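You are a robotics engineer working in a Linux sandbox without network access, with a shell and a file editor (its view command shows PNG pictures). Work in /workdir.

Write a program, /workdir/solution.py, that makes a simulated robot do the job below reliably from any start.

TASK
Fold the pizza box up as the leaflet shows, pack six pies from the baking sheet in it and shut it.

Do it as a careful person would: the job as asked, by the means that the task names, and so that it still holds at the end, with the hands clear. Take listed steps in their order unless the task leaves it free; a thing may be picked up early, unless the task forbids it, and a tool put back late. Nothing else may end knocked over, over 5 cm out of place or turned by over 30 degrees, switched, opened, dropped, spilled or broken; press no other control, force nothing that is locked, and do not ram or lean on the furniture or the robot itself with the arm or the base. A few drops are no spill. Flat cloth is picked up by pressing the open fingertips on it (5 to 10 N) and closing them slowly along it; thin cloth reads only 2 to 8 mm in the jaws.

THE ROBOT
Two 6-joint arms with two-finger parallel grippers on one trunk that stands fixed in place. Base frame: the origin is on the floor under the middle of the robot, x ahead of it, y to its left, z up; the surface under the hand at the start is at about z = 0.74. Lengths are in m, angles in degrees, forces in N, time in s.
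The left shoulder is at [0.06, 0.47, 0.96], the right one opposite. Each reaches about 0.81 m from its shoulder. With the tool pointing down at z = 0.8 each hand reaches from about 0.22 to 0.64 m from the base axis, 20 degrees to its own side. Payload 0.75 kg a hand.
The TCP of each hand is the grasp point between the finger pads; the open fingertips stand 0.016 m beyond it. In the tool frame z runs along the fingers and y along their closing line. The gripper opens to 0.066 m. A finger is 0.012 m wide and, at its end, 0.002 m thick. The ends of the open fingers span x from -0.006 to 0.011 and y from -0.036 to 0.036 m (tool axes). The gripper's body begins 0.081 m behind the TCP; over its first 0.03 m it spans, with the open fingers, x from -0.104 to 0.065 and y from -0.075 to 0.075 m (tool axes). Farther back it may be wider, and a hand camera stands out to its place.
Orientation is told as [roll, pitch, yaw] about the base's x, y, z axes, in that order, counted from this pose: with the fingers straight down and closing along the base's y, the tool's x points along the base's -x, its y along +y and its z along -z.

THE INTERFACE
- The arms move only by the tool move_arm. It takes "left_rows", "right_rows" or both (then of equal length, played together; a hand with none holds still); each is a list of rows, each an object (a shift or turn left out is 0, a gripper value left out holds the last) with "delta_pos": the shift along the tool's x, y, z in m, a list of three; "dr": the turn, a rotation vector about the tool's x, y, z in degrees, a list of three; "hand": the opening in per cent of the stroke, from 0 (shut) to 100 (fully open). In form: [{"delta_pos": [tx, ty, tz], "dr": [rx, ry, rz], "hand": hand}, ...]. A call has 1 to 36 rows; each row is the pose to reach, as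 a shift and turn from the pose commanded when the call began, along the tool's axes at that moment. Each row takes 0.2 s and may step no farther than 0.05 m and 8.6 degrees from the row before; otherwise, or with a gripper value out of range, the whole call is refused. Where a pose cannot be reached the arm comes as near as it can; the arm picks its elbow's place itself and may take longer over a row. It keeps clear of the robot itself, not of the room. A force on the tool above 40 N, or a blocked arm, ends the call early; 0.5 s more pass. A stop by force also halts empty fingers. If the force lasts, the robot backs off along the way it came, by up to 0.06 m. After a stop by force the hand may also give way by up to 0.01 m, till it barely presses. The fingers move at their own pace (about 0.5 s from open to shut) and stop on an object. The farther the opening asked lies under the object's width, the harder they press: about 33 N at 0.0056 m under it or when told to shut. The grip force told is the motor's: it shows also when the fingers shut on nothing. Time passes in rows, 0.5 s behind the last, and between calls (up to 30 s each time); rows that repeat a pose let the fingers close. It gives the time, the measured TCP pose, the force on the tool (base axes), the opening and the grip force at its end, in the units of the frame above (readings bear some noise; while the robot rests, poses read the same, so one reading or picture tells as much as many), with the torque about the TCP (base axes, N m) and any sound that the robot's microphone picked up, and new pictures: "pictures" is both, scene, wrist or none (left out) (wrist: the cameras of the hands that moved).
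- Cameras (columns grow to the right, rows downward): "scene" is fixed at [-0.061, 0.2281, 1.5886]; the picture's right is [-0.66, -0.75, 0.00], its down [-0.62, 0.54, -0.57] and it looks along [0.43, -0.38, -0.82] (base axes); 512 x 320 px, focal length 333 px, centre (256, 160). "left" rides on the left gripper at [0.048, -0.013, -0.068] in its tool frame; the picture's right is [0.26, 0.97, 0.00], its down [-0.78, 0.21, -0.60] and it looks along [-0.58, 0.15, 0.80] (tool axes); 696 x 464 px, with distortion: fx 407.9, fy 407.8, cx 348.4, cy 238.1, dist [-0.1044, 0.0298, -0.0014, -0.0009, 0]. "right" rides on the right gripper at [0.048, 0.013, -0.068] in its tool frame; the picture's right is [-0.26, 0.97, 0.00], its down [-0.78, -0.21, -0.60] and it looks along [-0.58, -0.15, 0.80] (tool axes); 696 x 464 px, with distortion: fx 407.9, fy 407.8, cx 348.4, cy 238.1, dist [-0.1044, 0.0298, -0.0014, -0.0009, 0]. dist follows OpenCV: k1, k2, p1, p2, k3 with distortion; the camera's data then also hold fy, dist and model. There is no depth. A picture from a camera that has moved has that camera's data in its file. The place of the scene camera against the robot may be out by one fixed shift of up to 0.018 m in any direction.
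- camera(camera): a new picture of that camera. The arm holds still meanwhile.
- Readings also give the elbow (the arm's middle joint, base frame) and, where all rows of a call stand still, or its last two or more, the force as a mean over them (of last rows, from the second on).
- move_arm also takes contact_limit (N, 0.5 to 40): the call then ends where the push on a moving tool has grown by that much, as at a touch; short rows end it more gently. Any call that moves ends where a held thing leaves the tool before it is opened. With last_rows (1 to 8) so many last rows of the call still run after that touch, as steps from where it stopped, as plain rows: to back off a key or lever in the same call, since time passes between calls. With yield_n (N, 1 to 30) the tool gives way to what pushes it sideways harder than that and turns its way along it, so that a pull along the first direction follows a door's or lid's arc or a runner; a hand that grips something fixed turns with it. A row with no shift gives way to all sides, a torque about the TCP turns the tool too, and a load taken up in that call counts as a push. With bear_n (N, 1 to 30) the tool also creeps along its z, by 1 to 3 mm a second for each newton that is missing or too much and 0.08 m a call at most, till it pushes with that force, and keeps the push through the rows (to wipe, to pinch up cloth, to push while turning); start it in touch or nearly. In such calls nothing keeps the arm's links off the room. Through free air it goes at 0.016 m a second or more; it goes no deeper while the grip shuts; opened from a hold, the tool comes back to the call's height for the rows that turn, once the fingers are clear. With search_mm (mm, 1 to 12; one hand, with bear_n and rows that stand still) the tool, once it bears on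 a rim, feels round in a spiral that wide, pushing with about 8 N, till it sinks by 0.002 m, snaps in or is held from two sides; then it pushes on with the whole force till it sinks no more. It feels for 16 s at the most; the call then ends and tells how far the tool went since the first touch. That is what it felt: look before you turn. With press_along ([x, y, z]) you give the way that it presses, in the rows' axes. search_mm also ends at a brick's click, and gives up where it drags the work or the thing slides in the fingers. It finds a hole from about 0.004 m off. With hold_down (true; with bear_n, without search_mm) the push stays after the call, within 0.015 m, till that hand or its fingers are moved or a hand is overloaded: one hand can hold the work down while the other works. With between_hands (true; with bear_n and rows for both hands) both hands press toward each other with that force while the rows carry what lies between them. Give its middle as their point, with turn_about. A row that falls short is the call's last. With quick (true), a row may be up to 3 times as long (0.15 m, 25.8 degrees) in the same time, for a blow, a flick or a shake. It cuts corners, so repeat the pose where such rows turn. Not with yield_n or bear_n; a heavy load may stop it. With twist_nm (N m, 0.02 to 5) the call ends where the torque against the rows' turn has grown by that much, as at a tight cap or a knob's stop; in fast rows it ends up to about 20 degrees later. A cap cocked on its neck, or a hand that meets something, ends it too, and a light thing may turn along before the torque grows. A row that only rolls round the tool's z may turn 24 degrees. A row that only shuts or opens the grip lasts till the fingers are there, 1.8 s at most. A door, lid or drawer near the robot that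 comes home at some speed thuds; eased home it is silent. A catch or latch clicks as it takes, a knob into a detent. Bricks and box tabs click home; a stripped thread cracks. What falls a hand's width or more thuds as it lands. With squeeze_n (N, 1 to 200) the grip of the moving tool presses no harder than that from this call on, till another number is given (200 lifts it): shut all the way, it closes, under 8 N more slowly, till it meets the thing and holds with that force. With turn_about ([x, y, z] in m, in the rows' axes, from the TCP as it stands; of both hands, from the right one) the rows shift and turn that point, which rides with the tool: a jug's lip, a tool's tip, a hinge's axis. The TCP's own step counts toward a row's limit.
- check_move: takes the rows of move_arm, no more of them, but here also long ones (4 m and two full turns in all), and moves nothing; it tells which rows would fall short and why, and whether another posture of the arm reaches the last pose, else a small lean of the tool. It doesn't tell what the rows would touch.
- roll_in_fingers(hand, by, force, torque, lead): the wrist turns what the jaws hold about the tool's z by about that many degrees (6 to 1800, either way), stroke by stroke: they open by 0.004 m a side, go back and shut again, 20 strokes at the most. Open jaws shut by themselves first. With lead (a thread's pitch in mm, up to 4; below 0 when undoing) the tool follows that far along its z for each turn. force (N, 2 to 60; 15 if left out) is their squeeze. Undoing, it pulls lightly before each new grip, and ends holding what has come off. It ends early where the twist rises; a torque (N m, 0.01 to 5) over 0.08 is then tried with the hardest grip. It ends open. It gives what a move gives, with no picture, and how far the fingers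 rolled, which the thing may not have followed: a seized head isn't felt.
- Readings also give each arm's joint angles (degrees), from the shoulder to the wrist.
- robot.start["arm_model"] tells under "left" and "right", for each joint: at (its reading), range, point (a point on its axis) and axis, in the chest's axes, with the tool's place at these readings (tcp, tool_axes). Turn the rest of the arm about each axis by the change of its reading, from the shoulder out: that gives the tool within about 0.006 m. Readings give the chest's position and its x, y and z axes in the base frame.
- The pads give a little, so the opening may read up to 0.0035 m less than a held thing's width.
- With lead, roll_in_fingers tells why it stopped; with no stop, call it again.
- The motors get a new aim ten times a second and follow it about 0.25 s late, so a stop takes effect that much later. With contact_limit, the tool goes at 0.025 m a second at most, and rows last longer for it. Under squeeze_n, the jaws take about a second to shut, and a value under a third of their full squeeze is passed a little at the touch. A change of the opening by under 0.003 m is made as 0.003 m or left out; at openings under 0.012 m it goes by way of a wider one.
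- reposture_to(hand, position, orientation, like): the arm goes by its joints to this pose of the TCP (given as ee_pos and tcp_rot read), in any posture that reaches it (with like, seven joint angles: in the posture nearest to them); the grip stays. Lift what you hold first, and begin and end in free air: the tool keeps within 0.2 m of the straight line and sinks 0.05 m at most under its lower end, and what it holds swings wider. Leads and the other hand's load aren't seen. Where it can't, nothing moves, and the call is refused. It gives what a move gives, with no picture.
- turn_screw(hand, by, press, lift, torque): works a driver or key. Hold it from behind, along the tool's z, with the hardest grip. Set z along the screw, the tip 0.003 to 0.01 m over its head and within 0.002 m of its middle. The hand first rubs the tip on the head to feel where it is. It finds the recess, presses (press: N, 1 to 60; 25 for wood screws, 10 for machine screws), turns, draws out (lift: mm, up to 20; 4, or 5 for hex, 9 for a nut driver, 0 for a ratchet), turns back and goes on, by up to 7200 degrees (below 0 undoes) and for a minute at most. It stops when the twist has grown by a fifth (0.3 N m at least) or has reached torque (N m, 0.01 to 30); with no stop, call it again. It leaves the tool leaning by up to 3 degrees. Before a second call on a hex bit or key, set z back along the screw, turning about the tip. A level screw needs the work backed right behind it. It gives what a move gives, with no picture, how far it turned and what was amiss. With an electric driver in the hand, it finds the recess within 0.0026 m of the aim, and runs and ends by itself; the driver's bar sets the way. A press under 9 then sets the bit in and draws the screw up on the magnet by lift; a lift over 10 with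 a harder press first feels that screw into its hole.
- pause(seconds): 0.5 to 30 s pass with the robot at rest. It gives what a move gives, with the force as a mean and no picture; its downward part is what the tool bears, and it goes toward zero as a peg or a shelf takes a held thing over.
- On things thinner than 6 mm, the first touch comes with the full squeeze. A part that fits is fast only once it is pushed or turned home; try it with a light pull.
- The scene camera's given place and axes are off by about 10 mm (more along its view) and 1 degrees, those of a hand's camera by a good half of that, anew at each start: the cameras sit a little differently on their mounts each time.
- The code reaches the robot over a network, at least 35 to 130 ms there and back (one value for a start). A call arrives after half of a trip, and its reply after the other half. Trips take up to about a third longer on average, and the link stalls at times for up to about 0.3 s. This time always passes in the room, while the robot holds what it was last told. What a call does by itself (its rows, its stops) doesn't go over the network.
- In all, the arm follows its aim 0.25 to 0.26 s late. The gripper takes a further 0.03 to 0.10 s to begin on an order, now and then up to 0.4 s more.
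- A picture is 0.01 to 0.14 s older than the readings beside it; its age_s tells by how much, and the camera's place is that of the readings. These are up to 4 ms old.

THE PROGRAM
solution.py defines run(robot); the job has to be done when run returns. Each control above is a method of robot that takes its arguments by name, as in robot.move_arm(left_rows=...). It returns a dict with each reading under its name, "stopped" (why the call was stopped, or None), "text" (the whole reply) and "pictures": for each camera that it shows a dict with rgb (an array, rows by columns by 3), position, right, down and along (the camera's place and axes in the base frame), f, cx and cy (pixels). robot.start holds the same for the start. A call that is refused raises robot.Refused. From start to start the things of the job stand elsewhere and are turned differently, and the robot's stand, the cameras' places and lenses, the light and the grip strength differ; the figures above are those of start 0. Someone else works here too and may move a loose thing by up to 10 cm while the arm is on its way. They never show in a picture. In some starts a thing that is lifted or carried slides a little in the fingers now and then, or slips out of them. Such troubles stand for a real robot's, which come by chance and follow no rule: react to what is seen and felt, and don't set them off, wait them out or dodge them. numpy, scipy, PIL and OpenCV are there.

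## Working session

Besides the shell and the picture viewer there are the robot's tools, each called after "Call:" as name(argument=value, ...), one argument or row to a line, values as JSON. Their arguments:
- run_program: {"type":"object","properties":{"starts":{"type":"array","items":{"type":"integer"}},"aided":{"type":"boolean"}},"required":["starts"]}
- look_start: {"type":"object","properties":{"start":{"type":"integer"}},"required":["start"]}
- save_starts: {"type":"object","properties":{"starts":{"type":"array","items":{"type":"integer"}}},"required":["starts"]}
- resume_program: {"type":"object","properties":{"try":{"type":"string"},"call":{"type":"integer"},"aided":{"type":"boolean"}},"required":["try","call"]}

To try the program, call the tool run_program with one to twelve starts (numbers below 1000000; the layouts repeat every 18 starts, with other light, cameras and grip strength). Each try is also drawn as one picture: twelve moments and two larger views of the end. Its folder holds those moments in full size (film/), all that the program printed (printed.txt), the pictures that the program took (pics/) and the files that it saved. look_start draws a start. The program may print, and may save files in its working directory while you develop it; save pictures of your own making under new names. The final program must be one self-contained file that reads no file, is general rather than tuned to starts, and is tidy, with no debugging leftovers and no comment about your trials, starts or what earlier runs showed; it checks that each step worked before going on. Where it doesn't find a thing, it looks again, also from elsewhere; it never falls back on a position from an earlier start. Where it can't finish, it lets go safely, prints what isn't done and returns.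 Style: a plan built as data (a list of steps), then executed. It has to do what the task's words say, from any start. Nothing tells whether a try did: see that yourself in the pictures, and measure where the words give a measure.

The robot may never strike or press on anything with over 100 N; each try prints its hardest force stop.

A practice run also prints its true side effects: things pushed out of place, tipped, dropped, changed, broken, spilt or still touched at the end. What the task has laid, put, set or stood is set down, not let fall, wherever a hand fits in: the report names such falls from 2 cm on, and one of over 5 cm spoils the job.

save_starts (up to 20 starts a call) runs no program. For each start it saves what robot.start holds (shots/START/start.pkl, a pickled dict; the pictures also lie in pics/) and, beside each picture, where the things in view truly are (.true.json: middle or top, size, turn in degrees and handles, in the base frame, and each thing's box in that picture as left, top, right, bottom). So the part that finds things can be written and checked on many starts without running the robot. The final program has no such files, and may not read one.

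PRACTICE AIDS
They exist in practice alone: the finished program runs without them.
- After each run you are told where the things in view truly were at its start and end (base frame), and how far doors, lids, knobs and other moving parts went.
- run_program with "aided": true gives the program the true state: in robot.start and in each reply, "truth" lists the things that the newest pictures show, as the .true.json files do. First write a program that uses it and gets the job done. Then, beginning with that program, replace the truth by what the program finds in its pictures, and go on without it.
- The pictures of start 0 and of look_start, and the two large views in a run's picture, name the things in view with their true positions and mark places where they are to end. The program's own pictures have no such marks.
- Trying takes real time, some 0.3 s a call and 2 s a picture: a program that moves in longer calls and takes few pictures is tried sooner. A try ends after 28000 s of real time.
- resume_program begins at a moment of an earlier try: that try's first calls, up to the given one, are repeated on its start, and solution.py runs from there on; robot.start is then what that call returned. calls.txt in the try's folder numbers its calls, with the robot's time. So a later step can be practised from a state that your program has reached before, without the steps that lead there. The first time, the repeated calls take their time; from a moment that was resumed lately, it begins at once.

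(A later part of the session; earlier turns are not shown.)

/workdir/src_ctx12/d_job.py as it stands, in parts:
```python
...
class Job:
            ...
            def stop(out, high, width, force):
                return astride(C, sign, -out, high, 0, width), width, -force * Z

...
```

Call:
run_program(
  starts=[3,6,13,17,19,23,25,27,28,29,30,34],
  aided=true,
)

```text
start 3: the program ran to its end; ended at 2552 s after 1245 calls; force stops 4, the hardest at 49 N; side effects: none; picture: runs/077_start3/film.png
truly, at the start (base frame, m): pizza box middle [0.329, -0.242, 0.741], turned -172.0 degrees; pie middle [0.443, 0.124, 0.755], turned 124.0 degrees; pizza box inside top [0.329, -0.244, 0.743], turned -172.0 degrees; pie middle [0.374, 0.078, 0.755], turned 161.0 degrees; pie middle [0.328, 0.148, 0.755], turned -88.0 degrees; pie middle [0.259, 0.102, 0.755], turned -51.0 degrees; pie middle [0.305, 0.032, 0.755], turned -162.0 degrees; pie middle [0.397, 0.194, 0.755], turned -125.0 degrees; pizza box left side middle [0.455, -0.224, 0.741], turned to 0.0 degrees (shut 90.0, open 0.0); pizza box left back ear middle [0.474, -0.354, 0.741], turned to 0.0 degrees (shut 90.0, open 0.0); pizza box left front ear middle [0.436, -0.093, 0.741], turned to -0.0 degrees (shut 90.0, open 0.0); pizza box back wall middle [0.348, -0.373, 0.741], turned to -0.0 degrees (shut 90.0, open 0.0); pizza box front wall middle [0.31, -0.112, 0.741], turned to -0.0 degrees (shut 90.0, open 0.0); box leaflet middle [0.63, -0.429, 0.873], turned -87.0 degrees; pizza box wall top middle [0.306, -0.083, 0.741], turned to -0.0 degrees (shut 90.0, open 0.0); baking sheet middle [0.351, 0.113, 0.744], turned 124.0 degrees
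truly, at the end (base frame, m): pie middle [0.403, -0.214, 0.754], turned 116.0 degrees; baking sheet middle [0.351, 0.113, 0.744], turned 124.0 degrees; pizza box back wall middle [0.401, -0.339, 0.767], turned to 90.5 degrees (shut 90.0, open 0.0); box leaflet middle [0.647, -0.428, 0.873], turned -86.0 degrees; pizza box lid middle [0.404, -0.237, 0.789], turned to 91.6 degrees (shut 90.0, open 0.0); pizza box right side middle [0.302, -0.23, 0.767], turned to 89.7 degrees (shut 90.0, open 0.0)
truly, parts that move: pizza box left side turns from 90 (shut) to 0 (open) degrees: 0 at the start, 0 to 141.6 on the way, 91.4 at the end; pizza box left back ear turns from 90 (shut) to 0 (open) degrees: 0 at the start, -12.2 to 149.3 on the way, 89.6 at the end; pizza box left front ear turns from 90 (shut) to 0 (open) degrees: -0 at the start, -11.9 to 130.2 on the way, 89.6 at the end; pizza box back wall turns from 90 (shut) to 0 (open) degrees: -0 at the start, -0.2 to 90.5 on the way, 90.5 at the end; pizza box front wall turns from 90 (shut) to 0 (open) degrees: -0 at the start, -0.1 to 98 on the way, 89.5 at the end; pizza box wall top turns from 90 (shut) to 0 (open) degrees: -0 at the start, -0 to 136.6 on the way, 82.2 at the end; pizza box right side turns from 90 (shut) to 0 (open) degrees: 0 at the start, 0 to 152.7 on the way, 89.7 at the end; pizza box right back ear turns from 90 (shut) to 0 (open) degrees: 0 at the start, -54.1 to 141.6 on the way, 89.3 at the end

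start 6: the program ran to its end; ended at 2472 s after 1224 calls; force stops 4, the hardest at 53 N; side effects: none; picture: runs/077_start6/film.png
truly, at the start (base frame, m): pizza box middle [0.412, -0.313, 0.741], turned 157.0 degrees; pie middle [0.439, 0.202, 0.755], turned -59.0 degrees; pizza box inside top [0.412, -0.315, 0.743], turned 157.0 degrees; pie middle [0.474, 0.09, 0.755], turned -133.0 degrees; pie middle [0.512, 0.163, 0.755], turned -170.0 degrees; pie middle [0.477, 0.275, 0.755], turned -96.0 degrees; pie middle [0.4, 0.128, 0.755], turned -22.0 degrees; pie middle [0.551, 0.237, 0.755], turned 153.0 degrees; pizza box right front ear middle [0.346, -0.142, 0.741], turned to -0.0 degrees (shut 90.0, open 0.0); pizza box front wall middle [0.463, -0.191, 0.741], turned to -0.0 degrees (shut 90.0, open 0.0); pizza box wall top middle [0.475, -0.165, 0.741], turned to -0.0 degrees (shut 90.0, open 0.0); pizza box inner wall middle [0.486, -0.139, 0.741], turned to 0.0 degrees (shut 90.0, open 0.0); pizza box right side middle [0.295, -0.264, 0.741], turned to 0.0 degrees (shut 90.0, open 0.0); baking sheet middle [0.475, 0.182, 0.744], turned 153.0 degrees; pizza box left front ear middle [0.581, -0.24, 0.741], turned to -0.0 degrees (shut 90.0, open 0.0); pizza box left side middle [0.53, -0.363, 0.741], turned to 0.0 degrees (shut 90.0, open 0.0)
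truly, at the end (base frame, m): pie middle [0.401, -0.204, 0.754], turned 60.0 degrees; baking sheet middle [0.475, 0.182, 0.744], turned 153.0 degrees; pizza box back wall middle [0.4, -0.328, 0.767], turned to 90.0 degrees (shut 90.0, open 0.0); pizza box lid middle [0.396, -0.227, 0.789], turned to 92.0 degrees (shut 90.0, open 0.0)
truly, parts that move: pizza box right front ear turns from 90 (shut) to 0 (open) degrees: -0 at the start, -31.2 to 130.6 on the way, 89.6 at the end; pizza box front wall turns from 90 (shut) to 0 (open) degrees: -0 at the start, -0.1 to 99.1 on the way, 89.5 at the end; pizza box wall top turns from 90 (shut) to 0 (open) degrees: -0 at the start, -0.1 to 120.9 on the way, 80.9 at the end; pizza box inner wall turns from 90 (shut) to 0 (open) degrees: 0 at the start, -1 to 108.6 on the way, 98.2 at the end; pizza box right side turns from 90 (shut) to 0 (open) degrees: 0 at the start, 0 to 147.5 on the way, 89.4 at the end; pizza box left front ear turns from 90 (shut) to 0 (open) degrees: -0 at the start, -27.9 to 130.6 on the way, 89.6 at the end; pizza box left side turns from 90 (shut) to 0 (open) degrees: 0 at the start, 0 to 146.6 on the way, 91.4 at the end; pizza box right back ear turns from 90 (shut) to 0 (open) degrees: 0 at the start, -31.1 to 141.5 on the way, 85.4 at the end

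start 13: the program ran to its end; ended at 2558 s after 1251 calls; force stops 8, the hardest at 53 N; side effects: none; picture: runs/077_start13/film.png
truly, at the start (base frame, m): pizza box middle [0.348, -0.313, 0.741], turned -178.0 degrees; pie middle [0.236, 0.046, 0.755], turned -86.0 degrees; pizza box inside top [0.348, -0.314, 0.743], turned -178.0 degrees; pie middle [0.401, 0.057, 0.755], turned -12.0 degrees; pie middle [0.324, -0.031, 0.755], turned 62.0 degrees; pie middle [0.242, -0.037, 0.755], turned 25.0 degrees; pie middle [0.319, 0.051, 0.755], turned -49.0 degrees; pie middle [0.407, -0.026, 0.755], turned 99.0 degrees; baking sheet middle [0.322, 0.01, 0.744], turned -86.0 degrees; pizza box front wall middle [0.344, -0.18, 0.741], turned to -0.0 degrees (shut 90.0, open 0.0); pizza box inner wall middle [0.342, -0.123, 0.741], turned to 0.0 degrees (shut 90.0, open 0.0); pizza box wall top middle [0.343, -0.152, 0.741], turned to -0.0 degrees (shut 90.0, open 0.0); pizza box left front ear middle [0.471, -0.176, 0.741], turned to -0.0 degrees (shut 90.0, open 0.0); pizza box right front ear middle [0.217, -0.184, 0.741], turned to -0.0 degrees (shut 90.0, open 0.0); pizza box left side middle [0.475, -0.309, 0.741], turned to 0.0 degrees (shut 90.0, open 0.0); pizza box right side middle [0.221, -0.317, 0.741], turned to 0.0 degrees (shut 90.0, open 0.0)
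truly, at the end (base frame, m): pizza box middle [0.39, -0.227, 0.741], turned -179.0 degrees; pizza box inside top [0.39, -0.229, 0.743], turned -179.0 degrees; pie middle [0.396, -0.289, 0.754], turned 131.0 degrees; pie middle [0.445, -0.186, 0.754], turned 48.0 degrees; pie middle [0.331, -0.188, 0.754], turned -112.0 degrees; pie middle [0.395, -0.21, 0.754], turned -68.0 degrees; baking sheet middle [0.322, 0.01, 0.744], turned -86.0 degrees; pizza box lid middle [0.39, -0.232, 0.789], turned to 91.8 degrees (shut 90.0, open 0.0); pizza box right lid wing middle [0.292, -0.231, 0.768], turned to 87.9 degrees (shut 90.0, open 0.0); pizza box right side middle [0.288, -0.23, 0.767], turned to 89.4 degrees (shut 90.0, open 0.0)
truly, parts that move: pizza box front wall turns from 90 (shut) to 0 (open) degrees: -0 at the start, -0.1 to 94.3 on the way, 89.5 at the end; pizza box inner wall turns from 90 (shut) to 0 (open) degrees: 0 at the start, -1.2 to 109.5 on the way, 98.2 at the end; pizza box wall top turns from 90 (shut) to 0 (open) degrees: -0 at the start, -0.1 to 122.5 on the way, 80.9 at the end; pizza box left front ear turns from 90 (shut) to 0 (open) degrees: -0 at the start, -51.1 to 112.5 on the way, 89.6 at the end; pizza box right front ear turns from 90 (shut) to 0 (open) degrees: -0 at the start, -30.4 to 129.6 on the way, 89.6 at the end; pizza box left side turns from 90 (shut) to 0 (open) degrees: 0 at the start, 0 to 152.5 on the way, 91.4 at the end; pizza box right side turns from 90 (shut) to 0 (open) degrees: 0 at the start, 0 to 147.4 on the way, 89.4 at the end; pizza box back wall turns from 90 (shut) to 0 (open) degrees: -0 at the start, -0.1 to 90.5 on the way, 86.4 at the end

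start 17: the program ran to its end; ended at 2328 s after 1119 calls; force stops 5, the hardest at 44 N; side effects: pie on the floor; picture: runs/077_start17/film.png
truly, at the start (base frame, m): pizza box middle [0.429, -0.147, 0.741], turned 172.0 degrees; pie middle [0.436, 0.154, 0.755], turned 152.0 degrees; pizza box inside top [0.428, -0.149, 0.743], turned 172.0 degrees; pie middle [0.533, 0.219, 0.755], turned -134.0 degrees; pie middle [0.598, 0.121, 0.755], turned 78.0 degrees; pie middle [0.452, 0.236, 0.755], turned -97.0 degrees; pie middle [0.517, 0.138, 0.755], turned 115.0 degrees; pie middle [0.615, 0.203, 0.755], turned -171.0 degrees; pizza box right side middle [0.303, -0.129, 0.741], turned to 0.0 degrees (shut 90.0, open 0.0); pizza box right front ear middle [0.322, 0.003, 0.741], turned to -0.0 degrees (shut 90.0, open 0.0); pizza box front wall middle [0.448, -0.016, 0.741], turned to -0.0 degrees (shut 90.0, open 0.0); pizza box wall top middle [0.452, 0.013, 0.741], turned to -0.0 degrees (shut 90.0, open 0.0); pizza box inner wall middle [0.456, 0.041, 0.741], turned to 0.0 degrees (shut 90.0, open 0.0); pizza box right back ear middle [0.284, -0.259, 0.741], turned to 0.0 degrees (shut 90.0, open 0.0); baking sheet middle [0.525, 0.179, 0.744], turned 78.0 degrees; pizza box back wall middle [0.41, -0.278, 0.741], turned to -0.0 degrees (shut 90.0, open 0.0)
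truly, at the end (base frame, m): pizza box middle [0.369, -0.176, 0.741], turned -121.0 degrees; pie middle [0.335, 0.289, 0.022], turned -118.0 degrees; pizza box inside top [0.37, -0.177, 0.743], turned -121.0 degrees; pie middle [0.533, 0.219, 0.755], turned -134.0 degrees; pie middle [0.598, 0.121, 0.755], turned 78.0 degrees; pie middle [0.452, 0.236, 0.755], turned -97.0 degrees; pie middle [0.517, 0.138, 0.755], turned 115.0 degrees; pie middle [0.615, 0.203, 0.755], turned -171.0 degrees; pizza box lid middle [0.568, -0.295, 0.813], turned to 40.0 degrees (shut 90.0, open 0.0); pizza box back wall middle [0.483, -0.243, 0.743], turned to 2.7 degrees (shut 90.0, open 0.0); pizza box right back ear middle [0.423, -0.293, 0.767], turned to 82.7 degrees (shut 90.0, open 0.0); pizza box right lid wing middle [0.505, -0.385, 0.827], turned to 50.8 degrees (shut 90.0, open 0.0); pizza box left back ear middle [0.493, -0.165, 0.766], turned to 94.4 degrees (shut 90.0, open 0.0); pizza box left lid wing middle [0.607, -0.208, 0.83], turned to 96.4 degrees (shut 90.0, open 0.0); pizza box lid flap middle [0.618, -0.324, 0.895], turned to 98.0 degrees (shut 90.0, open 0.0); pizza box right side middle [0.317, -0.263, 0.767], turned to 89.9 degrees (shut 90.0, open 0.0)
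truly, parts that move: pizza box right side turns from 90 (shut) to 0 (open) degrees: 0 at the start, -0.1 to 146.1 on the way, 89.9 at the end; pizza box right front ear turns from 90 (shut) to 0 (open) degrees: -0 at the start, -27.5 to 135.6 on the way, 89.6 at the end; pizza box front wall turns from 90 (shut) to 0 (open) degrees: -0 at the start, -0.2 to 98.2 on the way, 89.5 at the end; pizza box wall top turns from 90 (shut) to 0 (open) degrees: -0 at the start, -0 to 125.7 on the way, 81.3 at the end; pizza box inner wall turns from 90 (shut) to 0 (open) degrees: 0 at the start, -1.1 to 110 on the way, 97.8 at the end; pizza box right back ear turns from 90 (shut) to 0 (open) degrees: 0 at the start, -27.5 to 138.9 on the way, 82.7 at the end; pizza box back wall turns from 90 (shut) to 0 (open) degrees: -0 at the start, -2.6 to 34.2 on the way, 2.7 at the end; pizza box left side turns from 90 (shut) to 0 (open) degrees: 0 at the start, 0 to 154.8 on the way, 91.4 at the end
TROUBLE the box does not move to its place 1119

start 19: the program ran to its end; ended at 1235 s after 586 calls; force stops 3, the hardest at 45 N; side effects: none; picture: runs/077_start19/film.png
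truly, at the start (base frame, m): pizza box middle [0.398, -0.317, 0.741], turned 166.0 degrees; pie middle [0.398, 0.188, 0.755], turned 155.0 degrees; pizza box inside top [0.397, -0.318, 0.743], turned 166.0 degrees; pie middle [0.252, 0.074, 0.755], turned -20.0 degrees; pie middle [0.288, 0.149, 0.755], turned -57.0 degrees; pie middle [0.323, 0.224, 0.755], turned -94.0 degrees; pie middle [0.362, 0.113, 0.755], turned -168.0 degrees; pie middle [0.327, 0.038, 0.755], turned -131.0 degrees; baking sheet middle [0.325, 0.131, 0.744], turned 155.0 degrees; pizza box right front ear middle [0.306, -0.158, 0.741], turned to -0.0 degrees (shut 90.0, open 0.0); pizza box front wall middle [0.429, -0.188, 0.741], turned to -0.0 degrees (shut 90.0, open 0.0); pizza box wall top middle [0.436, -0.16, 0.741], turned to -0.0 degrees (shut 90.0, open 0.0); pizza box right side middle [0.274, -0.287, 0.741], turned to 0.0 degrees (shut 90.0, open 0.0); pizza box inner wall middle [0.443, -0.133, 0.741], turned to 0.0 degrees (shut 90.0, open 0.0); pizza box left front ear middle [0.553, -0.218, 0.741], turned to -0.0 degrees (shut 90.0, open 0.0); pizza box right back ear middle [0.243, -0.415, 0.741], turned to 0.0 degrees (shut 90.0, open 0.0)
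truly, at the end (base frame, m): pizza box middle [0.368, -0.477, 0.742], turned 178.0 degrees; pie middle [0.398, 0.188, 0.755], turned 155.0 degrees; pizza box inside top [0.368, -0.479, 0.743], turned 178.0 degrees; pie middle [0.252, 0.074, 0.755], turned -20.0 degrees; pie middle [0.288, 0.149, 0.755], turned -57.0 degrees; pie middle [0.323, 0.224, 0.755], turned -94.0 degrees; pie middle [0.362, 0.113, 0.755], turned -168.0 degrees; pie middle [0.327, 0.038, 0.755], turned -131.0 degrees; pizza box inner wall middle [0.373, -0.328, 0.783], turned to 24.7 degrees (shut 90.0, open 0.0); pizza box wall top middle [0.373, -0.32, 0.756], turned to 71.3 degrees (shut 90.0, open 0.0); pizza box front wall middle [0.372, -0.345, 0.747], turned to 12.4 degrees (shut 90.0, open 0.0); pizza box right front ear middle [0.298, -0.365, 0.767], turned to 77.1 degrees (shut 90.0, open 0.0); pizza box left front ear middle [0.448, -0.365, 0.768], turned to 67.1 degrees (shut 90.0, open 0.0); pizza box right side middle [0.267, -0.474, 0.767], turned to 89.3 degrees (shut 90.0, open 0.0); pizza box left side middle [0.471, -0.48, 0.767], turned to 86.8 degrees (shut 90.0, open 0.0); pizza box right back ear middle [0.29, -0.589, 0.767], turned to 67.9 degrees (shut 90.0, open 0.0)
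truly, parts that move: pizza box right front ear turns from 90 (shut) to 0 (open) degrees: -0 at the start, -57.4 to 130.9 on the way, 77.1 at the end; pizza box front wall turns from 90 (shut) to 0 (open) degrees: -0 at the start, -0.1 to 89.1 on the way, 12.4 at the end; pizza box wall top turns from 90 (shut) to 0 (open) degrees: -0 at the start, -0 to 124.4 on the way, 71.3 at the end; pizza box right side turns from 90 (shut) to 0 (open) degrees: 0 at the start, 0 to 154.3 on the way, 89.3 at the end; pizza box inner wall turns from 90 (shut) to 0 (open) degrees: 0 at the start, -1.2 to 69.2 on the way, 24.7 at the end; pizza box left front ear turns from 90 (shut) to 0 (open) degrees: -0 at the start, -46.3 to 114.6 on the way, 67.1 at the end; pizza box right back ear turns from 90 (shut) to 0 (open) degrees: 0 at the start, -57.4 to 117.5 on the way, 67.9 at the end; pizza box back wall turns from 90 (shut) to 0 (open) degrees: -0 at the start, -2.8 to 0.4 on the way, -0 at the end
TROUBLE the tabs of the front wall have not clicked home 586

start 23: the program ran to its end; ended at 2189 s after 1049 calls; force stops 8, the hardest at 54 N; side effects: pie on the floor; picture: runs/077_start23/film.png
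truly, at the start (base frame, m): pizza box middle [0.393, -0.109, 0.741], turned -163.0 degrees; pie middle [0.472, 0.185, 0.755], turned 154.0 degrees; pizza box inside top [0.393, -0.111, 0.743], turned -163.0 degrees; pie middle [0.487, 0.267, 0.755], turned -95.0 degrees; pie middle [0.636, 0.157, 0.755], turned 80.0 degrees; pie middle [0.65, 0.238, 0.755], turned -169.0 degrees; pie middle [0.554, 0.171, 0.755], turned 117.0 degrees; pie middle [0.568, 0.253, 0.755], turned -132.0 degrees; pizza box right side middle [0.272, -0.147, 0.741], turned to 0.0 degrees (shut 90.0, open 0.0); pizza box front wall middle [0.353, 0.017, 0.741], turned to -0.0 degrees (shut 90.0, open 0.0); pizza box right front ear middle [0.232, -0.021, 0.741], turned to -0.0 degrees (shut 90.0, open 0.0); pizza box wall top middle [0.344, 0.044, 0.741], turned to -0.0 degrees (shut 90.0, open 0.0); pizza box inner wall middle [0.336, 0.072, 0.741], turned to 0.0 degrees (shut 90.0, open 0.0); pizza box left side middle [0.514, -0.071, 0.741], turned to 0.0 degrees (shut 90.0, open 0.0); pizza box back wall middle [0.433, -0.235, 0.741], turned to -0.0 degrees (shut 90.0, open 0.0); baking sheet middle [0.561, 0.212, 0.744], turned 80.0 degrees
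truly, at the end (base frame, m): pizza box middle [0.348, -0.01, 0.741], turned -153.0 degrees; pie middle [0.191, 0.435, 0.011], turned -117.0 degrees; pizza box inside top [0.349, -0.011, 0.743], turned -153.0 degrees; pie middle [0.487, 0.267, 0.755], turned -95.0 degrees; pie middle [0.636, 0.157, 0.755], turned 80.0 degrees; pie middle [0.65, 0.238, 0.755], turned -169.0 degrees; pie middle [0.554, 0.171, 0.755], turned 117.0 degrees; pie middle [0.568, 0.253, 0.755], turned -132.0 degrees; pizza box left back ear middle [0.46, -0.068, 0.766], turned to 89.7 degrees (shut 90.0, open 0.0); pizza box left side middle [0.437, 0.037, 0.767], turned to 91.5 degrees (shut 90.0, open 0.0); pizza box back wall middle [0.409, -0.127, 0.742], turned to 1.9 degrees (shut 90.0, open 0.0); pizza box right back ear middle [0.332, -0.137, 0.766], turned to 84.0 degrees (shut 90.0, open 0.0); pizza box wall top middle [0.3, 0.082, 0.793], turned to 81.8 degrees (shut 90.0, open 0.0); pizza box left front ear middle [0.364, 0.115, 0.766], turned to 89.6 degrees (shut 90.0, open 0.0); pizza box left lid wing middle [0.544, -0.184, 0.805], turned to 99.5 degrees (shut 90.0, open 0.0); pizza box inner wall middle [0.302, 0.079, 0.768], turned to 97.3 degrees (shut 90.0, open 0.0)
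truly, parts that move: pizza box right side turns from 90 (shut) to 0 (open) degrees: 0 at the start, 0 to 154 on the way, 91.5 at the end; pizza box front wall turns from 90 (shut) to 0 (open) degrees: -0 at the start, -0.1 to 94.8 on the way, 89.5 at the end; pizza box right front ear turns from 90 (shut) to 0 (open) degrees: -0 at the start, -57.2 to 131.2 on the way, 89.6 at the end; pizza box wall top turns from 90 (shut) to 0 (open) degrees: -0 at the start, -0 to 129.9 on the way, 81.8 at the end; pizza box inner wall turns from 90 (shut) to 0 (open) degrees: 0 at the start, -1.1 to 109.6 on the way, 97.3 at the end; pizza box left side turns from 90 (shut) to 0 (open) degrees: 0 at the start, 0 to 141.5 on the way, 91.5 at the end; pizza box back wall turns from 90 (shut) to 0 (open) degrees: -0 at the start, -0.3 to 85.1 on the way, 1.9 at the end; pizza box right back ear turns from 90 (shut) to 0 (open) degrees: 0 at the start, -57.1 to 142 on the way, 84 at the end
TROUBLE a pose is out of reach 1049

start 25: the program ran to its end; ended at 2890 s after 1506 calls; force stops 10, the hardest at 43 N; side effects: none; picture: runs/077_start25/film.png
truly, at the start (base frame, m): pizza box middle [0.467, -0.282, 0.741], turned 166.0 degrees; pie middle [0.421, 0.079, 0.755], turned -76.0 degrees; pizza box inside top [0.467, -0.283, 0.743], turned 166.0 degrees; pie middle [0.501, 0.1, 0.755], turned -39.0 degrees; pie middle [0.602, 0.04, 0.755], turned 109.0 degrees; pie middle [0.441, -0.001, 0.755], turned 35.0 degrees; pie middle [0.582, 0.121, 0.755], turned -2.0 degrees; pie middle [0.522, 0.02, 0.755], turned 72.0 degrees; pizza box right front ear middle [0.377, -0.122, 0.741], turned to -0.0 degrees (shut 90.0, open 0.0); pizza box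 right side middle [0.344, -0.25, 0.741], turned to 0.0 degrees (shut 90.0, open 0.0); pizza box front wall middle [0.5, -0.153, 0.741], turned to -0.0 degrees (shut 90.0, open 0.0); pizza box wall top middle [0.507, -0.125, 0.741], turned to -0.0 degrees (shut 90.0, open 0.0); pizza box inner wall middle [0.514, -0.098, 0.741], turned to 0.0 degrees (shut 90.0, open 0.0); baking sheet middle [0.512, 0.06, 0.744], turned -76.0 degrees; pizza box right back ear middle [0.312, -0.378, 0.741], turned to 0.0 degrees (shut 90.0, open 0.0); pizza box left front ear middle [0.623, -0.184, 0.741], turned to -0.0 degrees (shut 90.0, open 0.0)
truly, at the end (base frame, m): pie middle [0.408, -0.21, 0.754], turned -82.0 degrees; pizza box back wall middle [0.408, -0.332, 0.767], turned to 90.5 degrees (shut 90.0, open 0.0); baking sheet middle [0.511, 0.06, 0.744], turned -76.0 degrees; pizza box right lid wing middle [0.307, -0.23, 0.768], turned to 87.9 degrees (shut 90.0, open 0.0); pizza box lid middle [0.405, -0.23, 0.789], turned to 91.6 degrees (shut 90.0, open 0.0); pizza box right side middle [0.303, -0.229, 0.767], turned to 89.4 degrees (shut 90.0, open 0.0)
truly, parts that move: pizza box right front ear turns from 90 (shut) to 0 (open) degrees: -0 at the start, -23.1 to 131.4 on the way, 89.6 at the end; pizza box right side turns from 90 (shut) to 0 (open) degrees: 0 at the start, 0 to 144.5 on the way, 89.4 at the end; pizza box front wall turns from 90 (shut) to 0 (open) degrees: -0 at the start, -0.1 to 90.6 on the way, 89.5 at the end; pizza box wall top turns from 90 (shut) to 0 (open) degrees: -0 at the start, -0.1 to 123.4 on the way, 80.7 at the end; pizza box inner wall turns from 90 (shut) to 0 (open) degrees: 0 at the start, -1 to 110.1 on the way, 98.4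 at the end; pizza box right back ear turns from 90 (shut) to 0 (open) degrees: 0 at the start, -23.1 to 135.9 on the way, 89.5 at the end; pizza box left front ear turns from 90 (shut) to 0 (open) degrees: -0 at the start, -48.6 to 116.3 on the way, 89.6 at the end; pizza box back wall turns from 90 (shut) to 0 (open) degrees: -0 at the start, -0.2 to 90.5 on the way, 90.5 at the end

start 27: the program ran to its end; ended at 2535 s after 1259 calls; force stops 10, the hardest at 60 N; side effects: none; picture: runs/077_start27/film.png
truly, at the start (base frame, m): pizza box middle [0.303, -0.294, 0.741], turned -169.0 degrees; pie middle [0.3, 0.109, 0.755], turned -171.0 degrees; pizza box inside top [0.303, -0.295, 0.743], turned -169.0 degrees; pie middle [0.265, 0.184, 0.755], turned -60.0 degrees; pie middle [0.34, 0.22, 0.755], turned -97.0 degrees; pie middle [0.375, 0.144, 0.755], turned 152.0 degrees; pie middle [0.415, 0.255, 0.755], turned -134.0 degrees; pie middle [0.451, 0.18, 0.755], turned 115.0 degrees; baking sheet middle [0.358, 0.182, 0.744], turned 115.0 degrees; pizza box wall top middle [0.273, -0.135, 0.741], turned to -0.0 degrees (shut 90.0, open 0.0); pizza box inner wall middle [0.267, -0.107, 0.741], turned to 0.0 degrees (shut 90.0, open 0.0); pizza box front wall middle [0.278, -0.164, 0.741], turned to -0.0 degrees (shut 90.0, open 0.0); pizza box left front ear middle [0.403, -0.14, 0.741], turned to -0.0 degrees (shut 90.0, open 0.0); pizza box left side middle [0.428, -0.27, 0.741], turned to 0.0 degrees (shut 90.0, open 0.0); pizza box right side middle [0.178, -0.317, 0.741], turned to 0.0 degrees (shut 90.0, open 0.0); pizza box back wall middle [0.327, -0.424, 0.741], turned to -0.0 degrees (shut 90.0, open 0.0)
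truly, at the end (base frame, m): pie middle [0.396, -0.214, 0.754], turned 153.0 degrees; baking sheet middle [0.358, 0.182, 0.744], turned 115.0 degrees; pizza box back wall middle [0.387, -0.337, 0.767], turned to 90.4 degrees (shut 90.0, open 0.0); pizza box lid middle [0.392, -0.235, 0.789], turned to 91.7 degrees (shut 90.0, open 0.0)
truly, parts that move: pizza box wall top turns from 90 (shut) to 0 (open) degrees: -0 at the start, -0 to 122.2 on the way, 81.5 at the end; pizza box inner wall turns from 90 (shut) to 0 (open) degrees: 0 at the start, -0.2 to 109.4 on the way, 97.6 at the end; pizza box front wall turns from 90 (shut) to 0 (open) degrees: -0 at the start, -0.1 to 97.5 on the way, 89.5 at the end; pizza box left front ear turns from 90 (shut) to 0 (open) degrees: -0 at the start, -12.8 to 126.7 on the way, 89.6 at the end; pizza box left side turns from 90 (shut) to 0 (open) degrees: 0 at the start, 0 to 140.7 on the way, 91.5 at the end; pizza box right side turns from 90 (shut) to 0 (open) degrees: 0 at the start, 0 to 149.2 on the way, 89.4 at the end; pizza box back wall turns from 90 (shut) to 0 (open) degrees: -0 at the start, -0.2 to 90.5 on the way, 90.4 at the end; pizza box left back ear turns from 90 (shut) to 0 (open) degrees: 0 at the start, -12.7 to 158.7 on the way, 94.6 at the end

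start 28: the program ran to its end; ended at 2252 s after 1091 calls; force stops 15, the hardest at 57 N; side effects: none; picture: runs/077_start28/film.png
truly, at the start (base frame, m): pizza box middle [0.314, -0.386, 0.741], turned 177.0 degrees; pie middle [0.453, 0.122, 0.755], turned -16.0 degrees; pizza box inside top [0.314, -0.388, 0.743], turned 177.0 degrees; pie middle [0.371, 0.038, 0.755], turned 58.0 degrees; pie middle [0.287, 0.121, 0.755], turned -90.0 degrees; pie middle [0.454, 0.039, 0.755], turned 95.0 degrees; pie middle [0.37, 0.121, 0.755], turned -53.0 degrees; pie middle [0.288, 0.038, 0.755], turned 21.0 degrees; pizza box left front ear middle [0.447, -0.26, 0.741], turned to -0.0 degrees (shut 90.0, open 0.0); pizza box front wall middle [0.32, -0.254, 0.741], turned to -0.0 degrees (shut 90.0, open 0.0); pizza box wall top middle [0.322, -0.225, 0.741], turned to -0.0 degrees (shut 90.0, open 0.0); pizza box inner wall middle [0.323, -0.197, 0.741], turned to 0.0 degrees (shut 90.0, open 0.0); pizza box left side middle [0.441, -0.392, 0.741], turned to 0.0 degrees (shut 90.0, open 0.0); baking sheet middle [0.371, 0.08, 0.744], turned -90.0 degrees; pizza box left back ear middle [0.434, -0.524, 0.741], turned to 0.0 degrees (shut 90.0, open 0.0); box leaflet middle [0.721, -0.406, 0.873], turned -103.0 degrees
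truly, at the end (base frame, m): pie middle [0.4, -0.213, 0.754], turned -97.0 degrees; baking sheet middle [0.371, 0.08, 0.744], turned -90.0 degrees; pizza box back wall middle [0.407, -0.338, 0.767], turned to 90.4 degrees (shut 90.0, open 0.0); pizza box right side middle [0.298, -0.239, 0.767], turned to 89.4 degrees (shut 90.0, open 0.0); pizza box lid middle [0.4, -0.236, 0.789], turned to 91.8 degrees (shut 90.0, open 0.0)
truly, parts that move: pizza box left front ear turns from 90 (shut) to 0 (open) degrees: -0 at the start, -17.9 to 118.3 on the way, 89.6 at the end; pizza box front wall turns from 90 (shut) to 0 (open) degrees: -0 at the start, -0.2 to 95.9 on the way, 89.5 at the end; pizza box wall top turns from 90 (shut) to 0 (open) degrees: -0 at the start, -0 to 119.1 on the way, 80.1 at the end; pizza box inner wall turns from 90 (shut) to 0 (open) degrees: 0 at the start, -0.2 to 109.5 on the way, 99 at the end; pizza box left side turns from 90 (shut) to 0 (open) degrees: 0 at the start, 0 to 142.9 on the way, 91.4 at the end; pizza box left back ear turns from 90 (shut) to 0 (open) degrees: 0 at the start, -17.9 to 153.8 on the way, 91.5 at the end; pizza box back wall turns from 90 (shut) to 0 (open) degrees: -0 at the start, -0.1 to 90.5 on the way, 90.4 at the end; pizza box right side turns from 90 (shut) to 0 (open) degrees: 0 at the start, 0 to 146.2 on the way, 89.4 at the end

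start 29: the program ran to its end; ended at 2206 s after 1067 calls; force stops 4, the hardest at 51 N; side effects: none; picture: runs/077_start29/film.png
truly, at the start (base frame, m): pizza box middle [0.385, -0.356, 0.741], turned 153.0 degrees; pie middle [0.459, 0.07, 0.755], turned -113.0 degrees; pizza box inside top [0.384, -0.357, 0.743], turned 153.0 degrees; pie middle [0.542, 0.083, 0.755], turned -150.0 degrees; pie middle [0.377, 0.057, 0.755], turned -76.0 degrees; pie middle [0.39, -0.025, 0.755], turned 173.0 degrees; pie middle [0.472, -0.012, 0.755], turned 136.0 degrees; pie middle [0.554, 0.001, 0.755], turned 99.0 degrees; pizza box right front ear middle [0.331, -0.18, 0.741], turned to 0.0 degrees (shut 90.0, open 0.0); pizza box front wall middle [0.444, -0.238, 0.741], turned to -0.0 degrees (shut 90.0, open 0.0); pizza box wall top middle [0.458, -0.212, 0.741], turned to -0.0 degrees (shut 90.0, open 0.0); pizza box right side middle [0.271, -0.298, 0.741], turned to 0.0 degrees (shut 90.0, open 0.0); pizza box inner wall middle [0.47, -0.187, 0.741], turned to 0.0 degrees (shut 90.0, open 0.0); baking sheet middle [0.466, 0.029, 0.744], turned 99.0 degrees; pizza box left front ear middle [0.558, -0.295, 0.741], turned to -0.0 degrees (shut 90.0, open 0.0); pizza box left side middle [0.498, -0.413, 0.741], turned to 0.0 degrees (shut 90.0, open 0.0)
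truly, at the end (base frame, m): pizza box middle [0.406, -0.241, 0.741], turned 179.0 degrees; pie middle [0.407, -0.221, 0.754], turned 139.0 degrees; pizza box back wall middle [0.405, -0.348, 0.767], turned to 88.6 degrees (shut 90.0, open 0.0); baking sheet middle [0.466, 0.029, 0.744], turned 99.0 degrees; pizza box lid middle [0.406, -0.247, 0.789], turned to 93.5 degrees (shut 90.0, open 0.0)
truly, parts that move: pizza box right front ear turns from 90 (shut) to 0 (open) degrees: 0 at the start, -47.6 to 129.5 on the way, 89.6 at the end; pizza box front wall turns from 90 (shut) to 0 (open) degrees: -0 at the start, -0.1 to 92.2 on the way, 89.5 at the end; pizza box wall top turns from 90 (shut) to 0 (open) degrees: -0 at the start, -0.1 to 122.3 on the way, 81.5 at the end; pizza box right side turns from 90 (shut) to 0 (open) degrees: 0 at the start, 0 to 151.5 on the way, 89.6 at the end; pizza box inner wall turns from 90 (shut) to 0 (open) degrees: 0 at the start, -1.5 to 109.2 on the way, 97.6 at the end; pizza box left front ear turns from 90 (shut) to 0 (open) degrees: -0 at the start, -51.2 to 114.6 on the way, 89.6 at the end; pizza box left side turns from 90 (shut) to 0 (open) degrees: 0 at the start, 0 to 152.5 on the way, 91.5 at the end; pizza box right back ear turns from 90 (shut) to 0 (open) degrees: 0 at the start, -47.5 to 144.7 on the way, 86.2 at the end

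start 30: the program ran to its end; ended at 1996 s after 981 calls; force stops 4, the hardest at 44 N; side effects: none; picture: runs/077_start30/film.png
truly, at the start (base frame, m): pizza box middle [0.404, -0.238, 0.741], turned 160.0 degrees; pie middle [0.459, 0.137, 0.755], turned 134.0 degrees; pizza box inside top [0.404, -0.24, 0.743], turned 160.0 degrees; pie middle [0.342, 0.149, 0.755], turned -14.0 degrees; pie middle [0.33, 0.032, 0.755], turned 60.0 degrees; pie middle [0.278, 0.096, 0.755], turned -51.0 degrees; pie middle [0.394, 0.085, 0.755], turned 97.0 degrees; pie middle [0.406, 0.201, 0.755], turned 23.0 degrees; baking sheet middle [0.368, 0.117, 0.744], turned -51.0 degrees; pizza box right front ear middle [0.331, -0.07, 0.741], turned to -0.0 degrees (shut 90.0, open 0.0); pizza box right side middle [0.285, -0.194, 0.741], turned to 0.0 degrees (shut 90.0, open 0.0); pizza box inner wall middle [0.47, -0.06, 0.741], turned to 0.0 degrees (shut 90.0, open 0.0); pizza box front wall middle [0.45, -0.114, 0.741], turned to -0.0 degrees (shut 90.0, open 0.0); pizza box wall top middle [0.46, -0.087, 0.741], turned to -0.0 degrees (shut 90.0, open 0.0); pizza box right back ear middle [0.24, -0.318, 0.741], turned to 0.0 degrees (shut 90.0, open 0.0); pizza box back wall middle [0.359, -0.362, 0.741], turned to -0.0 degrees (shut 90.0, open 0.0)
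truly, at the end (base frame, m): pizza box middle [0.399, -0.232, 0.742], turned -178.0 degrees; pie middle [0.458, 0.137, 0.755], turned 134.0 degrees; pizza box inside top [0.399, -0.234, 0.743], turned -178.0 degrees; pie middle [0.342, 0.15, 0.755], turned -14.0 degrees; pie middle [0.329, 0.033, 0.755], turned 60.0 degrees; pie middle [0.277, 0.098, 0.755], turned -51.0 degrees; pie middle [0.394, 0.085, 0.755], turned 97.0 degrees; pie middle [0.406, 0.202, 0.755], turned 23.0 degrees; pizza box right side middle [0.297, -0.235, 0.767], turned to 89.8 degrees (shut 90.0, open 0.0); pizza box wall top middle [0.395, -0.129, 0.793], turned to 80.4 degrees (shut 90.0, open 0.0); pizza box right front ear middle [0.323, -0.131, 0.767], turned to 89.6 degrees (shut 90.0, open 0.0); pizza box inner wall middle [0.396, -0.133, 0.769], turned to 98.7 degrees (shut 90.0, open 0.0); pizza box front wall middle [0.395, -0.125, 0.767], turned to 89.5 degrees (shut 90.0, open 0.0); pizza box right back ear middle [0.328, -0.348, 0.767], turned to 70.0 degrees (shut 90.0, open 0.0); baking sheet middle [0.367, 0.118, 0.744], turned -51.0 degrees; pizza box left front ear middle [0.467, -0.127, 0.766], turned to 89.6 degrees (shut 90.0, open 0.0)
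truly, parts that move: pizza box right front ear turns from 90 (shut) to 0 (open) degrees: -0 at the start, -27.9 to 127.7 on the way, 89.6 at the end; pizza box right side turns from 90 (shut) to 0 (open) degrees: 0 at the start, 0 to 146.8 on the way, 89.8 at the end; pizza box inner wall turns from 90 (shut) to 0 (open) degrees: 0 at the start, -1.2 to 110.1 on the way, 98.7 at the end; pizza box front wall turns from 90 (shut) to 0 (open) degrees: -0 at the start, -0.1 to 91.6 on the way, 89.5 at the end; pizza box wall top turns from 90 (shut) to 0 (open) degrees: -0 at the start, -0.1 to 121.1 on the way, 80.4 at the end; pizza box right back ear turns from 90 (shut) to 0 (open) degrees: 0 at the start, -27.9 to 121.4 on the way, 70 at the end; pizza box back wall turns from 90 (shut) to 0 (open) degrees: -0 at the start, -0.1 to 0.2 on the way, -0 at the end; pizza box lid turns from 90 (shut) to 0 (open) degrees: 0 at the start, -0.1 to 0.1 on the way, 0 at the end
TROUBLE the box is not found 981

start 34: the program ran to its end; ended at 2606 s after 1301 calls; force stops 18, the hardest at 84 N; side effects: none; picture: runs/077_start34/film.png
truly, at the start (base frame, m): pizza box middle [0.287, -0.304, 0.741], turned -165.0 degrees; pie middle [0.432, 0.062, 0.755], turned -150.0 degrees; pizza box inside top [0.288, -0.305, 0.743], turned -165.0 degrees; pie middle [0.359, 0.154, 0.755], turned -76.0 degrees; pie middle [0.349, 0.072, 0.755], turned -39.0 degrees; pie middle [0.339, -0.01, 0.755], turned -2.0 degrees; pie middle [0.422, -0.02, 0.755], turned -113.0 degrees; pie middle [0.442, 0.144, 0.755], turned 173.0 degrees; baking sheet middle [0.39, 0.067, 0.744], turned 173.0 degrees; pizza box front wall middle [0.254, -0.176,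 0.741], turned to -0.0 degrees (shut 90.0, open 0.0); pizza box wall top middle [0.246, -0.148, 0.741], turned to -0.0 degrees (shut 90.0, open 0.0); pizza box left front ear middle [0.376, -0.143, 0.741], turned to -0.0 degrees (shut 90.0, open 0.0); pizza box inner wall middle [0.239, -0.12, 0.741], turned to 0.0 degrees (shut 90.0, open 0.0); pizza box left side middle [0.41, -0.271, 0.741], turned to 0.0 degrees (shut 90.0, open 0.0); pizza box right side middle [0.165, -0.336, 0.741], turned to 0.0 degrees (shut 90.0, open 0.0); pizza box back wall middle [0.321, -0.431, 0.741], turned to -0.0 degrees (shut 90.0, open 0.0)
truly, at the end (base frame, m): pie middle [0.4, -0.223, 0.754], turned 96.0 degrees; pizza box back wall middle [0.392, -0.347, 0.767], turned to 90.4 degrees (shut 90.0, open 0.0); baking sheet middle [0.39, 0.067, 0.744], turned 173.0 degrees; pizza box lid middle [0.397, -0.246, 0.789], turned to 91.7 degrees (shut 90.0, open 0.0); pizza box right lid wing middle [0.299, -0.239, 0.768], turned to 87.9 degrees (shut 90.0, open 0.0); pizza box right side middle [0.295, -0.237, 0.767], turned to 89.4 degrees (shut 90.0, open 0.0)
truly, parts that move: pizza box front wall turns from 90 (shut) to 0 (open) degrees: -0 at the start, -0.1 to 98.2 on the way, 89.5 at the end; pizza box wall top turns from 90 (shut) to 0 (open) degrees: -0 at the start, -0.1 to 120.8 on the way, 82.1 at the end; pizza box left front ear turns from 90 (shut) to 0 (open) degrees: -0 at the start, -1.1 to 126.1 on the way, 89.6 at the end; pizza box inner wall turns from 90 (shut) to 0 (open) degrees: 0 at the start, -3.4 to 108.8 on the way, 97.1 at the end; pizza box left side turns from 90 (shut) to 0 (open) degrees: 0 at the start, 0 to 134.4 on the way, 91.4 at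 the end; pizza box right side turns from 90 (shut) to 0 (open) degrees: 0 at the start, 0 to 145.4 on the way, 89.4 at the end; pizza box back wall turns from 90 (shut) to 0 (open) degrees: -0 at the start, -0.2 to 90.5 on the way, 90.4 at the end; pizza box left back ear turns from 90 (shut) to 0 (open) degrees: 0 at the start, -1.1 to 153.7 on the way, 91.6 at the end
```

```bash
cd /workdir
for s in 17 23; do echo "--- $s"; awk '/== raise_back/,0' runs/077_start$s/out.txt | cut -c1-170 | head -42; done
```

```text
--- 17
== raise_back @ 917 20:21
 look89 sh0.57 ov0.40 at 399,-203,-0 err[ 4.3 25.2 -1.  -0.1] flap=101/103.1
 look91 sh0.91 ov0.95 at 399,-227,-0 err[ 3.5  0.9 -1.6 -0.3] flap=102/None
 look92 sh0.55 ov0.35 at 400,-203,-0 err[ 5.1 24.6 -1.  -0.3] flap=116/103.1
 look94 sh0.90 ov0.94 at 398,-227,-0 err[ 3.4  1.  -1.3 -0.3] flap=102/None
 look95 sh0.55 ov0.28 at 399,-203,-0 err[ 4.2 25.1 -1.  -0.1] flap=98/103.1
 look97 sh0.91 ov0.95 at 398,-227,-0 err[ 3.4  0.9 -1.7 -0.2] flap=102/None
   again: the box is not found
 look99 sh0.92 ov0.94 at 398,-227,-0 err[ 3.3  1.  -1.2 -0.3]
 look100 sh0.55 ov0.30 at 399,-202,-0 err[ 3.6 26.  -1.  -0. ] flap=110/103.1
 look102 sh0.92 ov0.95 at 398,-227,-0 err[ 3.5  1.  -1.5 -0.3] flap=103/None
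 look103 sh0.52 ov0.31 at 398,-202,0 err[ 3.4 25.7 -1.   0. ] flap=98/103.1
 look105 sh0.91 ov0.95 at 398,-227,-0 err[ 3.4  0.9 -1.3 -0.3] flap=103/None
 look106 sh0.83 ov0.11 at 400,-227,-0 err[ 5.2  1.2 -1.  -0.4] flap=104/103.1
   hold 46 [-103.    55.4   38.9] 2.0 [  4.1 -10.2  14. ]
   [30, 0, 85] tip [  45. -319.  138.] F [-1.  2. -7.] w2 x=397 y=-225 yaw=0 tilt=1 lid=11 flap=82 far wing=96 
   [60, 0, 75] tip [  45. -225.  227.] F [-6. -2. -4.] w2 x=397 y=-225 yaw=0 tilt=0 lid=12 flap=73 far wing=96 near wing=63 
   [90, 6, 58] tip [ 46. -76. 261.] F [-5. -4. -2.] w2 x=399 y=-223 yaw=0 tilt=0 lid=8 flap=59 far wing=96 near wing=63 
   [50, 20, 70] tip [  45. -198.  242.] F [ 8.  4. -2.] w2 x=399 y=-223 yaw=0 tilt=1 lid=3 flap=74 far wing=96 
   [30, 68, 58] tip [  48. -115.  240.] F [-3. -4.  4.] w2 x=399 y=-222 yaw=0 tilt=0 lid=54 flap=66 far wing=96 
   [26, 24, 95] tip [  45. -270.  188.] F [ 6.  4. -2.] w2 x=398 y=-223 yaw=0 tilt=1 lid=18 flap=96 far wing=96 
   [22, 20, 114] tip [  44. -294.  160.] F [1. 0. 1.] w2 x=398 y=-223 yaw=0 tilt=1 lid=16 flap=115 far wing=96 
   free tip [  48. -222.  302.] F [ 0. -0. -4.] w24 x=398 y=-223 yaw=0 tilt=0 lid=20 flap=83 far wing=96 
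 look107 sh0.78 ov0.97 at 399,-218,-0 err[2.  2.1 1.5 0.7] back=30/34.2 lid=27/20.6
== pack @ 995 20:26
 look108 sh0.73 ov0.97 at 399,-218,-0 err[2.5 2.3 1.  0.7] back=30/34.2 lid=23/20.6
    pies
    pies [1. 1.] [0. 3.] [0. 2.] [-4. -1.] [-2. -2.] [-4. -2.]
    pies [0. 2.]
    grip left [436. 157. 748.] w43.7 g3.0 [ 0.2 -2.4  6.8] 
    put left [340.  11. 748.] w43.7 g2.9 [-0.7 -1.8  5.7] 
   # 1022 heard: thud
    pies [-3. -2.]
 look113 sh0.39 ov-0.46 at 463,-244,13 err[ 146.6 -209.6    0.   -15.3] back=0/19.9 lid=0/67.7
 look115 sh0.42 ov0.60 at 377,-68,-42 err[ 61.1 -34.4  -0.2 -70.3] back=80/18.8 lid=22/65.3
 look116 sh0.29 ov0.63 at 314,-17,-62 err[ -1.6  16.7  -0.1 -89.8] back=75/None lid=20/65.3
 look118 sh0.41 ov0.60 at 375,-67,-43 err[ 58.9 -33.   -0.  -71.2] back=81/18.8 lid=22/65.3
 look119 sh0.23 ov0.66 at 317,-23,-62 err[  0.6  11.1  -0.1 -89.8] back=0/None lid=0/65.3
 look121 sh0.39 ov0.57 at 370,-67,-46 err[ 53.5 -32.8   0.3 -73.9] back=83/18.8 lid=17/65.3
   again: the box is not found
 look123 sh0.41 ov0.57 at 369,-67,-47 err[ 52.9 -33.2  -0.1 -74.6]
 look124 sh0.00 ov0.66 at 352,-66,-47 err[ 32.7 -47.   -0.  -78.6] far side=120/None
--- 23
== raise_back @ 932 20:23
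 look84 sh0.86 ov0.95 at 400,-230,-1 err[ 3.5  1.5 -0.3  0.8] flap=103/103.0
   hold 46 [-104.6   56.2   39.2] 1.9 [  5.4 -10.9  14.5]
   [30, 0, 85] tip [  44. -316.  138.] F [-0.  2. -6.] w2 x=395 y=-225 yaw=-2 tilt=1 lid=11 flap=82 far wing=100 
   [60, 0, 75] tip [  44. -225.  227.] F [-6. -2. -4.] w2 x=396 y=-225 yaw=-2 tilt=1 back=49 lid=11 flap=74 far wing=100 near wing=64 
   [90, 6, 58] tip [ 47. -77. 261.] F [-3. -4. -0.] w2 x=397 y=-223 yaw=-1 tilt=1 back=85 lid=9 flap=61 far wing=100 near wing=64 
   [50, 20, 70] tip [  45. -200.  241.] F [ 8.  4. -2.] w2 x=396 y=-224 yaw=-1 tilt=1 lid=4 flap=75 far wing=100 near wing=64 
   [30, 68, 58] tip [  49. -116.  240.] F [-2. -3.  3.] w3 x=396 y=-224 yaw=-1 tilt=0 lid=53 flap=68 far wing=100 near wing=64 
   [26, 24, 95] tip [  44. -270.  187.] F [ 7.  4. -3.] w2 x=396 y=-224 yaw=-1 tilt=2 lid=18 flap=96 far wing=100 near wing=64 
   [22, 20, 114] tip [  43. -292.  160.] F [1. 2. 1.] w2 x=395 y=-225 yaw=-2 tilt=2 lid=15 flap=115 far wing=100 
   free tip [  44. -224.  303.] F [ 1.  0. -4.] w24 x=395 y=-225 yaw=-2 tilt=0 back=36 lid=20 flap=83 far wing=100 
 look85 sh0.88 ov0.97 at 399,-220,-1 err[4.4 3.5 2.3 1.2] back=31/34.9 lid=22/19.8
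== pack @ 973 20:25
 look86 sh0.85 ov0.97 at 400,-225,-1 err[ 4.6 -1.3  1.4  1.2] back=34/34.9 lid=23/19.8
    pies
    pies [0. 3.] [2. 3.] [1. 8.] [2. 6.] [-3.  2.] [-3.  3.]
    pies [1. 3.]
    grip left [476. 189. 752.] w44.4 g2.3 [-2.  -2.6  3.3] 
    put left [342.  30. 753.] w44.4 g2.7 [-1.6 -1.4  4.2] 
    pies
 look91 sh0.87 ov0.97 at 399,-220,-1 err[4.4 4.  2.1 1.2] back=29/None lid=22/None
    pies
    pies [0. 3.] [5. 5.] [1. 8.] [-3.  2.] [-4.  1.] [-4.  3.]
   # 1011 heard: thud
   # 1012 stopped in row 5 (right hand): the force on the tool passed its limit 
    pies [-2.  5.]
 look95 sh0.16 ov0.05 at 395,-92,26 err[  87.4 -193.5    1.     6.1] back=0/None lid=0/39.9
 look97 sh0.70 ov0.42 at 321,51,-160 err[  12.9  -50.     0.9 -179.5] back=29/None lid=22/39.9
   again: a pose is out of reach
 look99 sh0.74 ov0.42 at 322,52,-160 err[  14.3  -49.5    0.9 -180.1]
 look100 sh0.59 ov0.80 at 325,52,-159 err[  16.5  -48.6    0.8 -178.7] far side=92/91.5
   # 1030 right hand out of reach, approached as far as the arm can: row 2 (row 
   take in -203,54.5 out -203,54.5 l-2 F-5,-14,20 w0 g19 d-14,55,179 a91.5 
   # 1033 right hand out of reach, approached as far as the arm can: row 1 (row 
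 look101 sh0.10 ov0.84 at 418,-187,-11 err[  74.8 -186.5    0.9  -39.7] far side=53/None
 look103 sh0.45 ov0.87 at 373,-53,29 err[ 25.2 -43.1   2.4   1.6] far side=120/None
 look104 sh0.32 ov0.94 at 357,-12,26 err[ 8.6 -2.4  1.  -1.1] far side=120/91.5
 look106 sh0.74 ov0.97 at 351,-11,28 err[ 3.1 -1.2 -6.5  1.3] far side=113/None
 look107 sh0.78 ov0.96 at 367,-3,28 err[18.7  7.4  0.6  1. ] far side=110/91.5
TROUBLE a pose is out of reach
== end @ 1049
```

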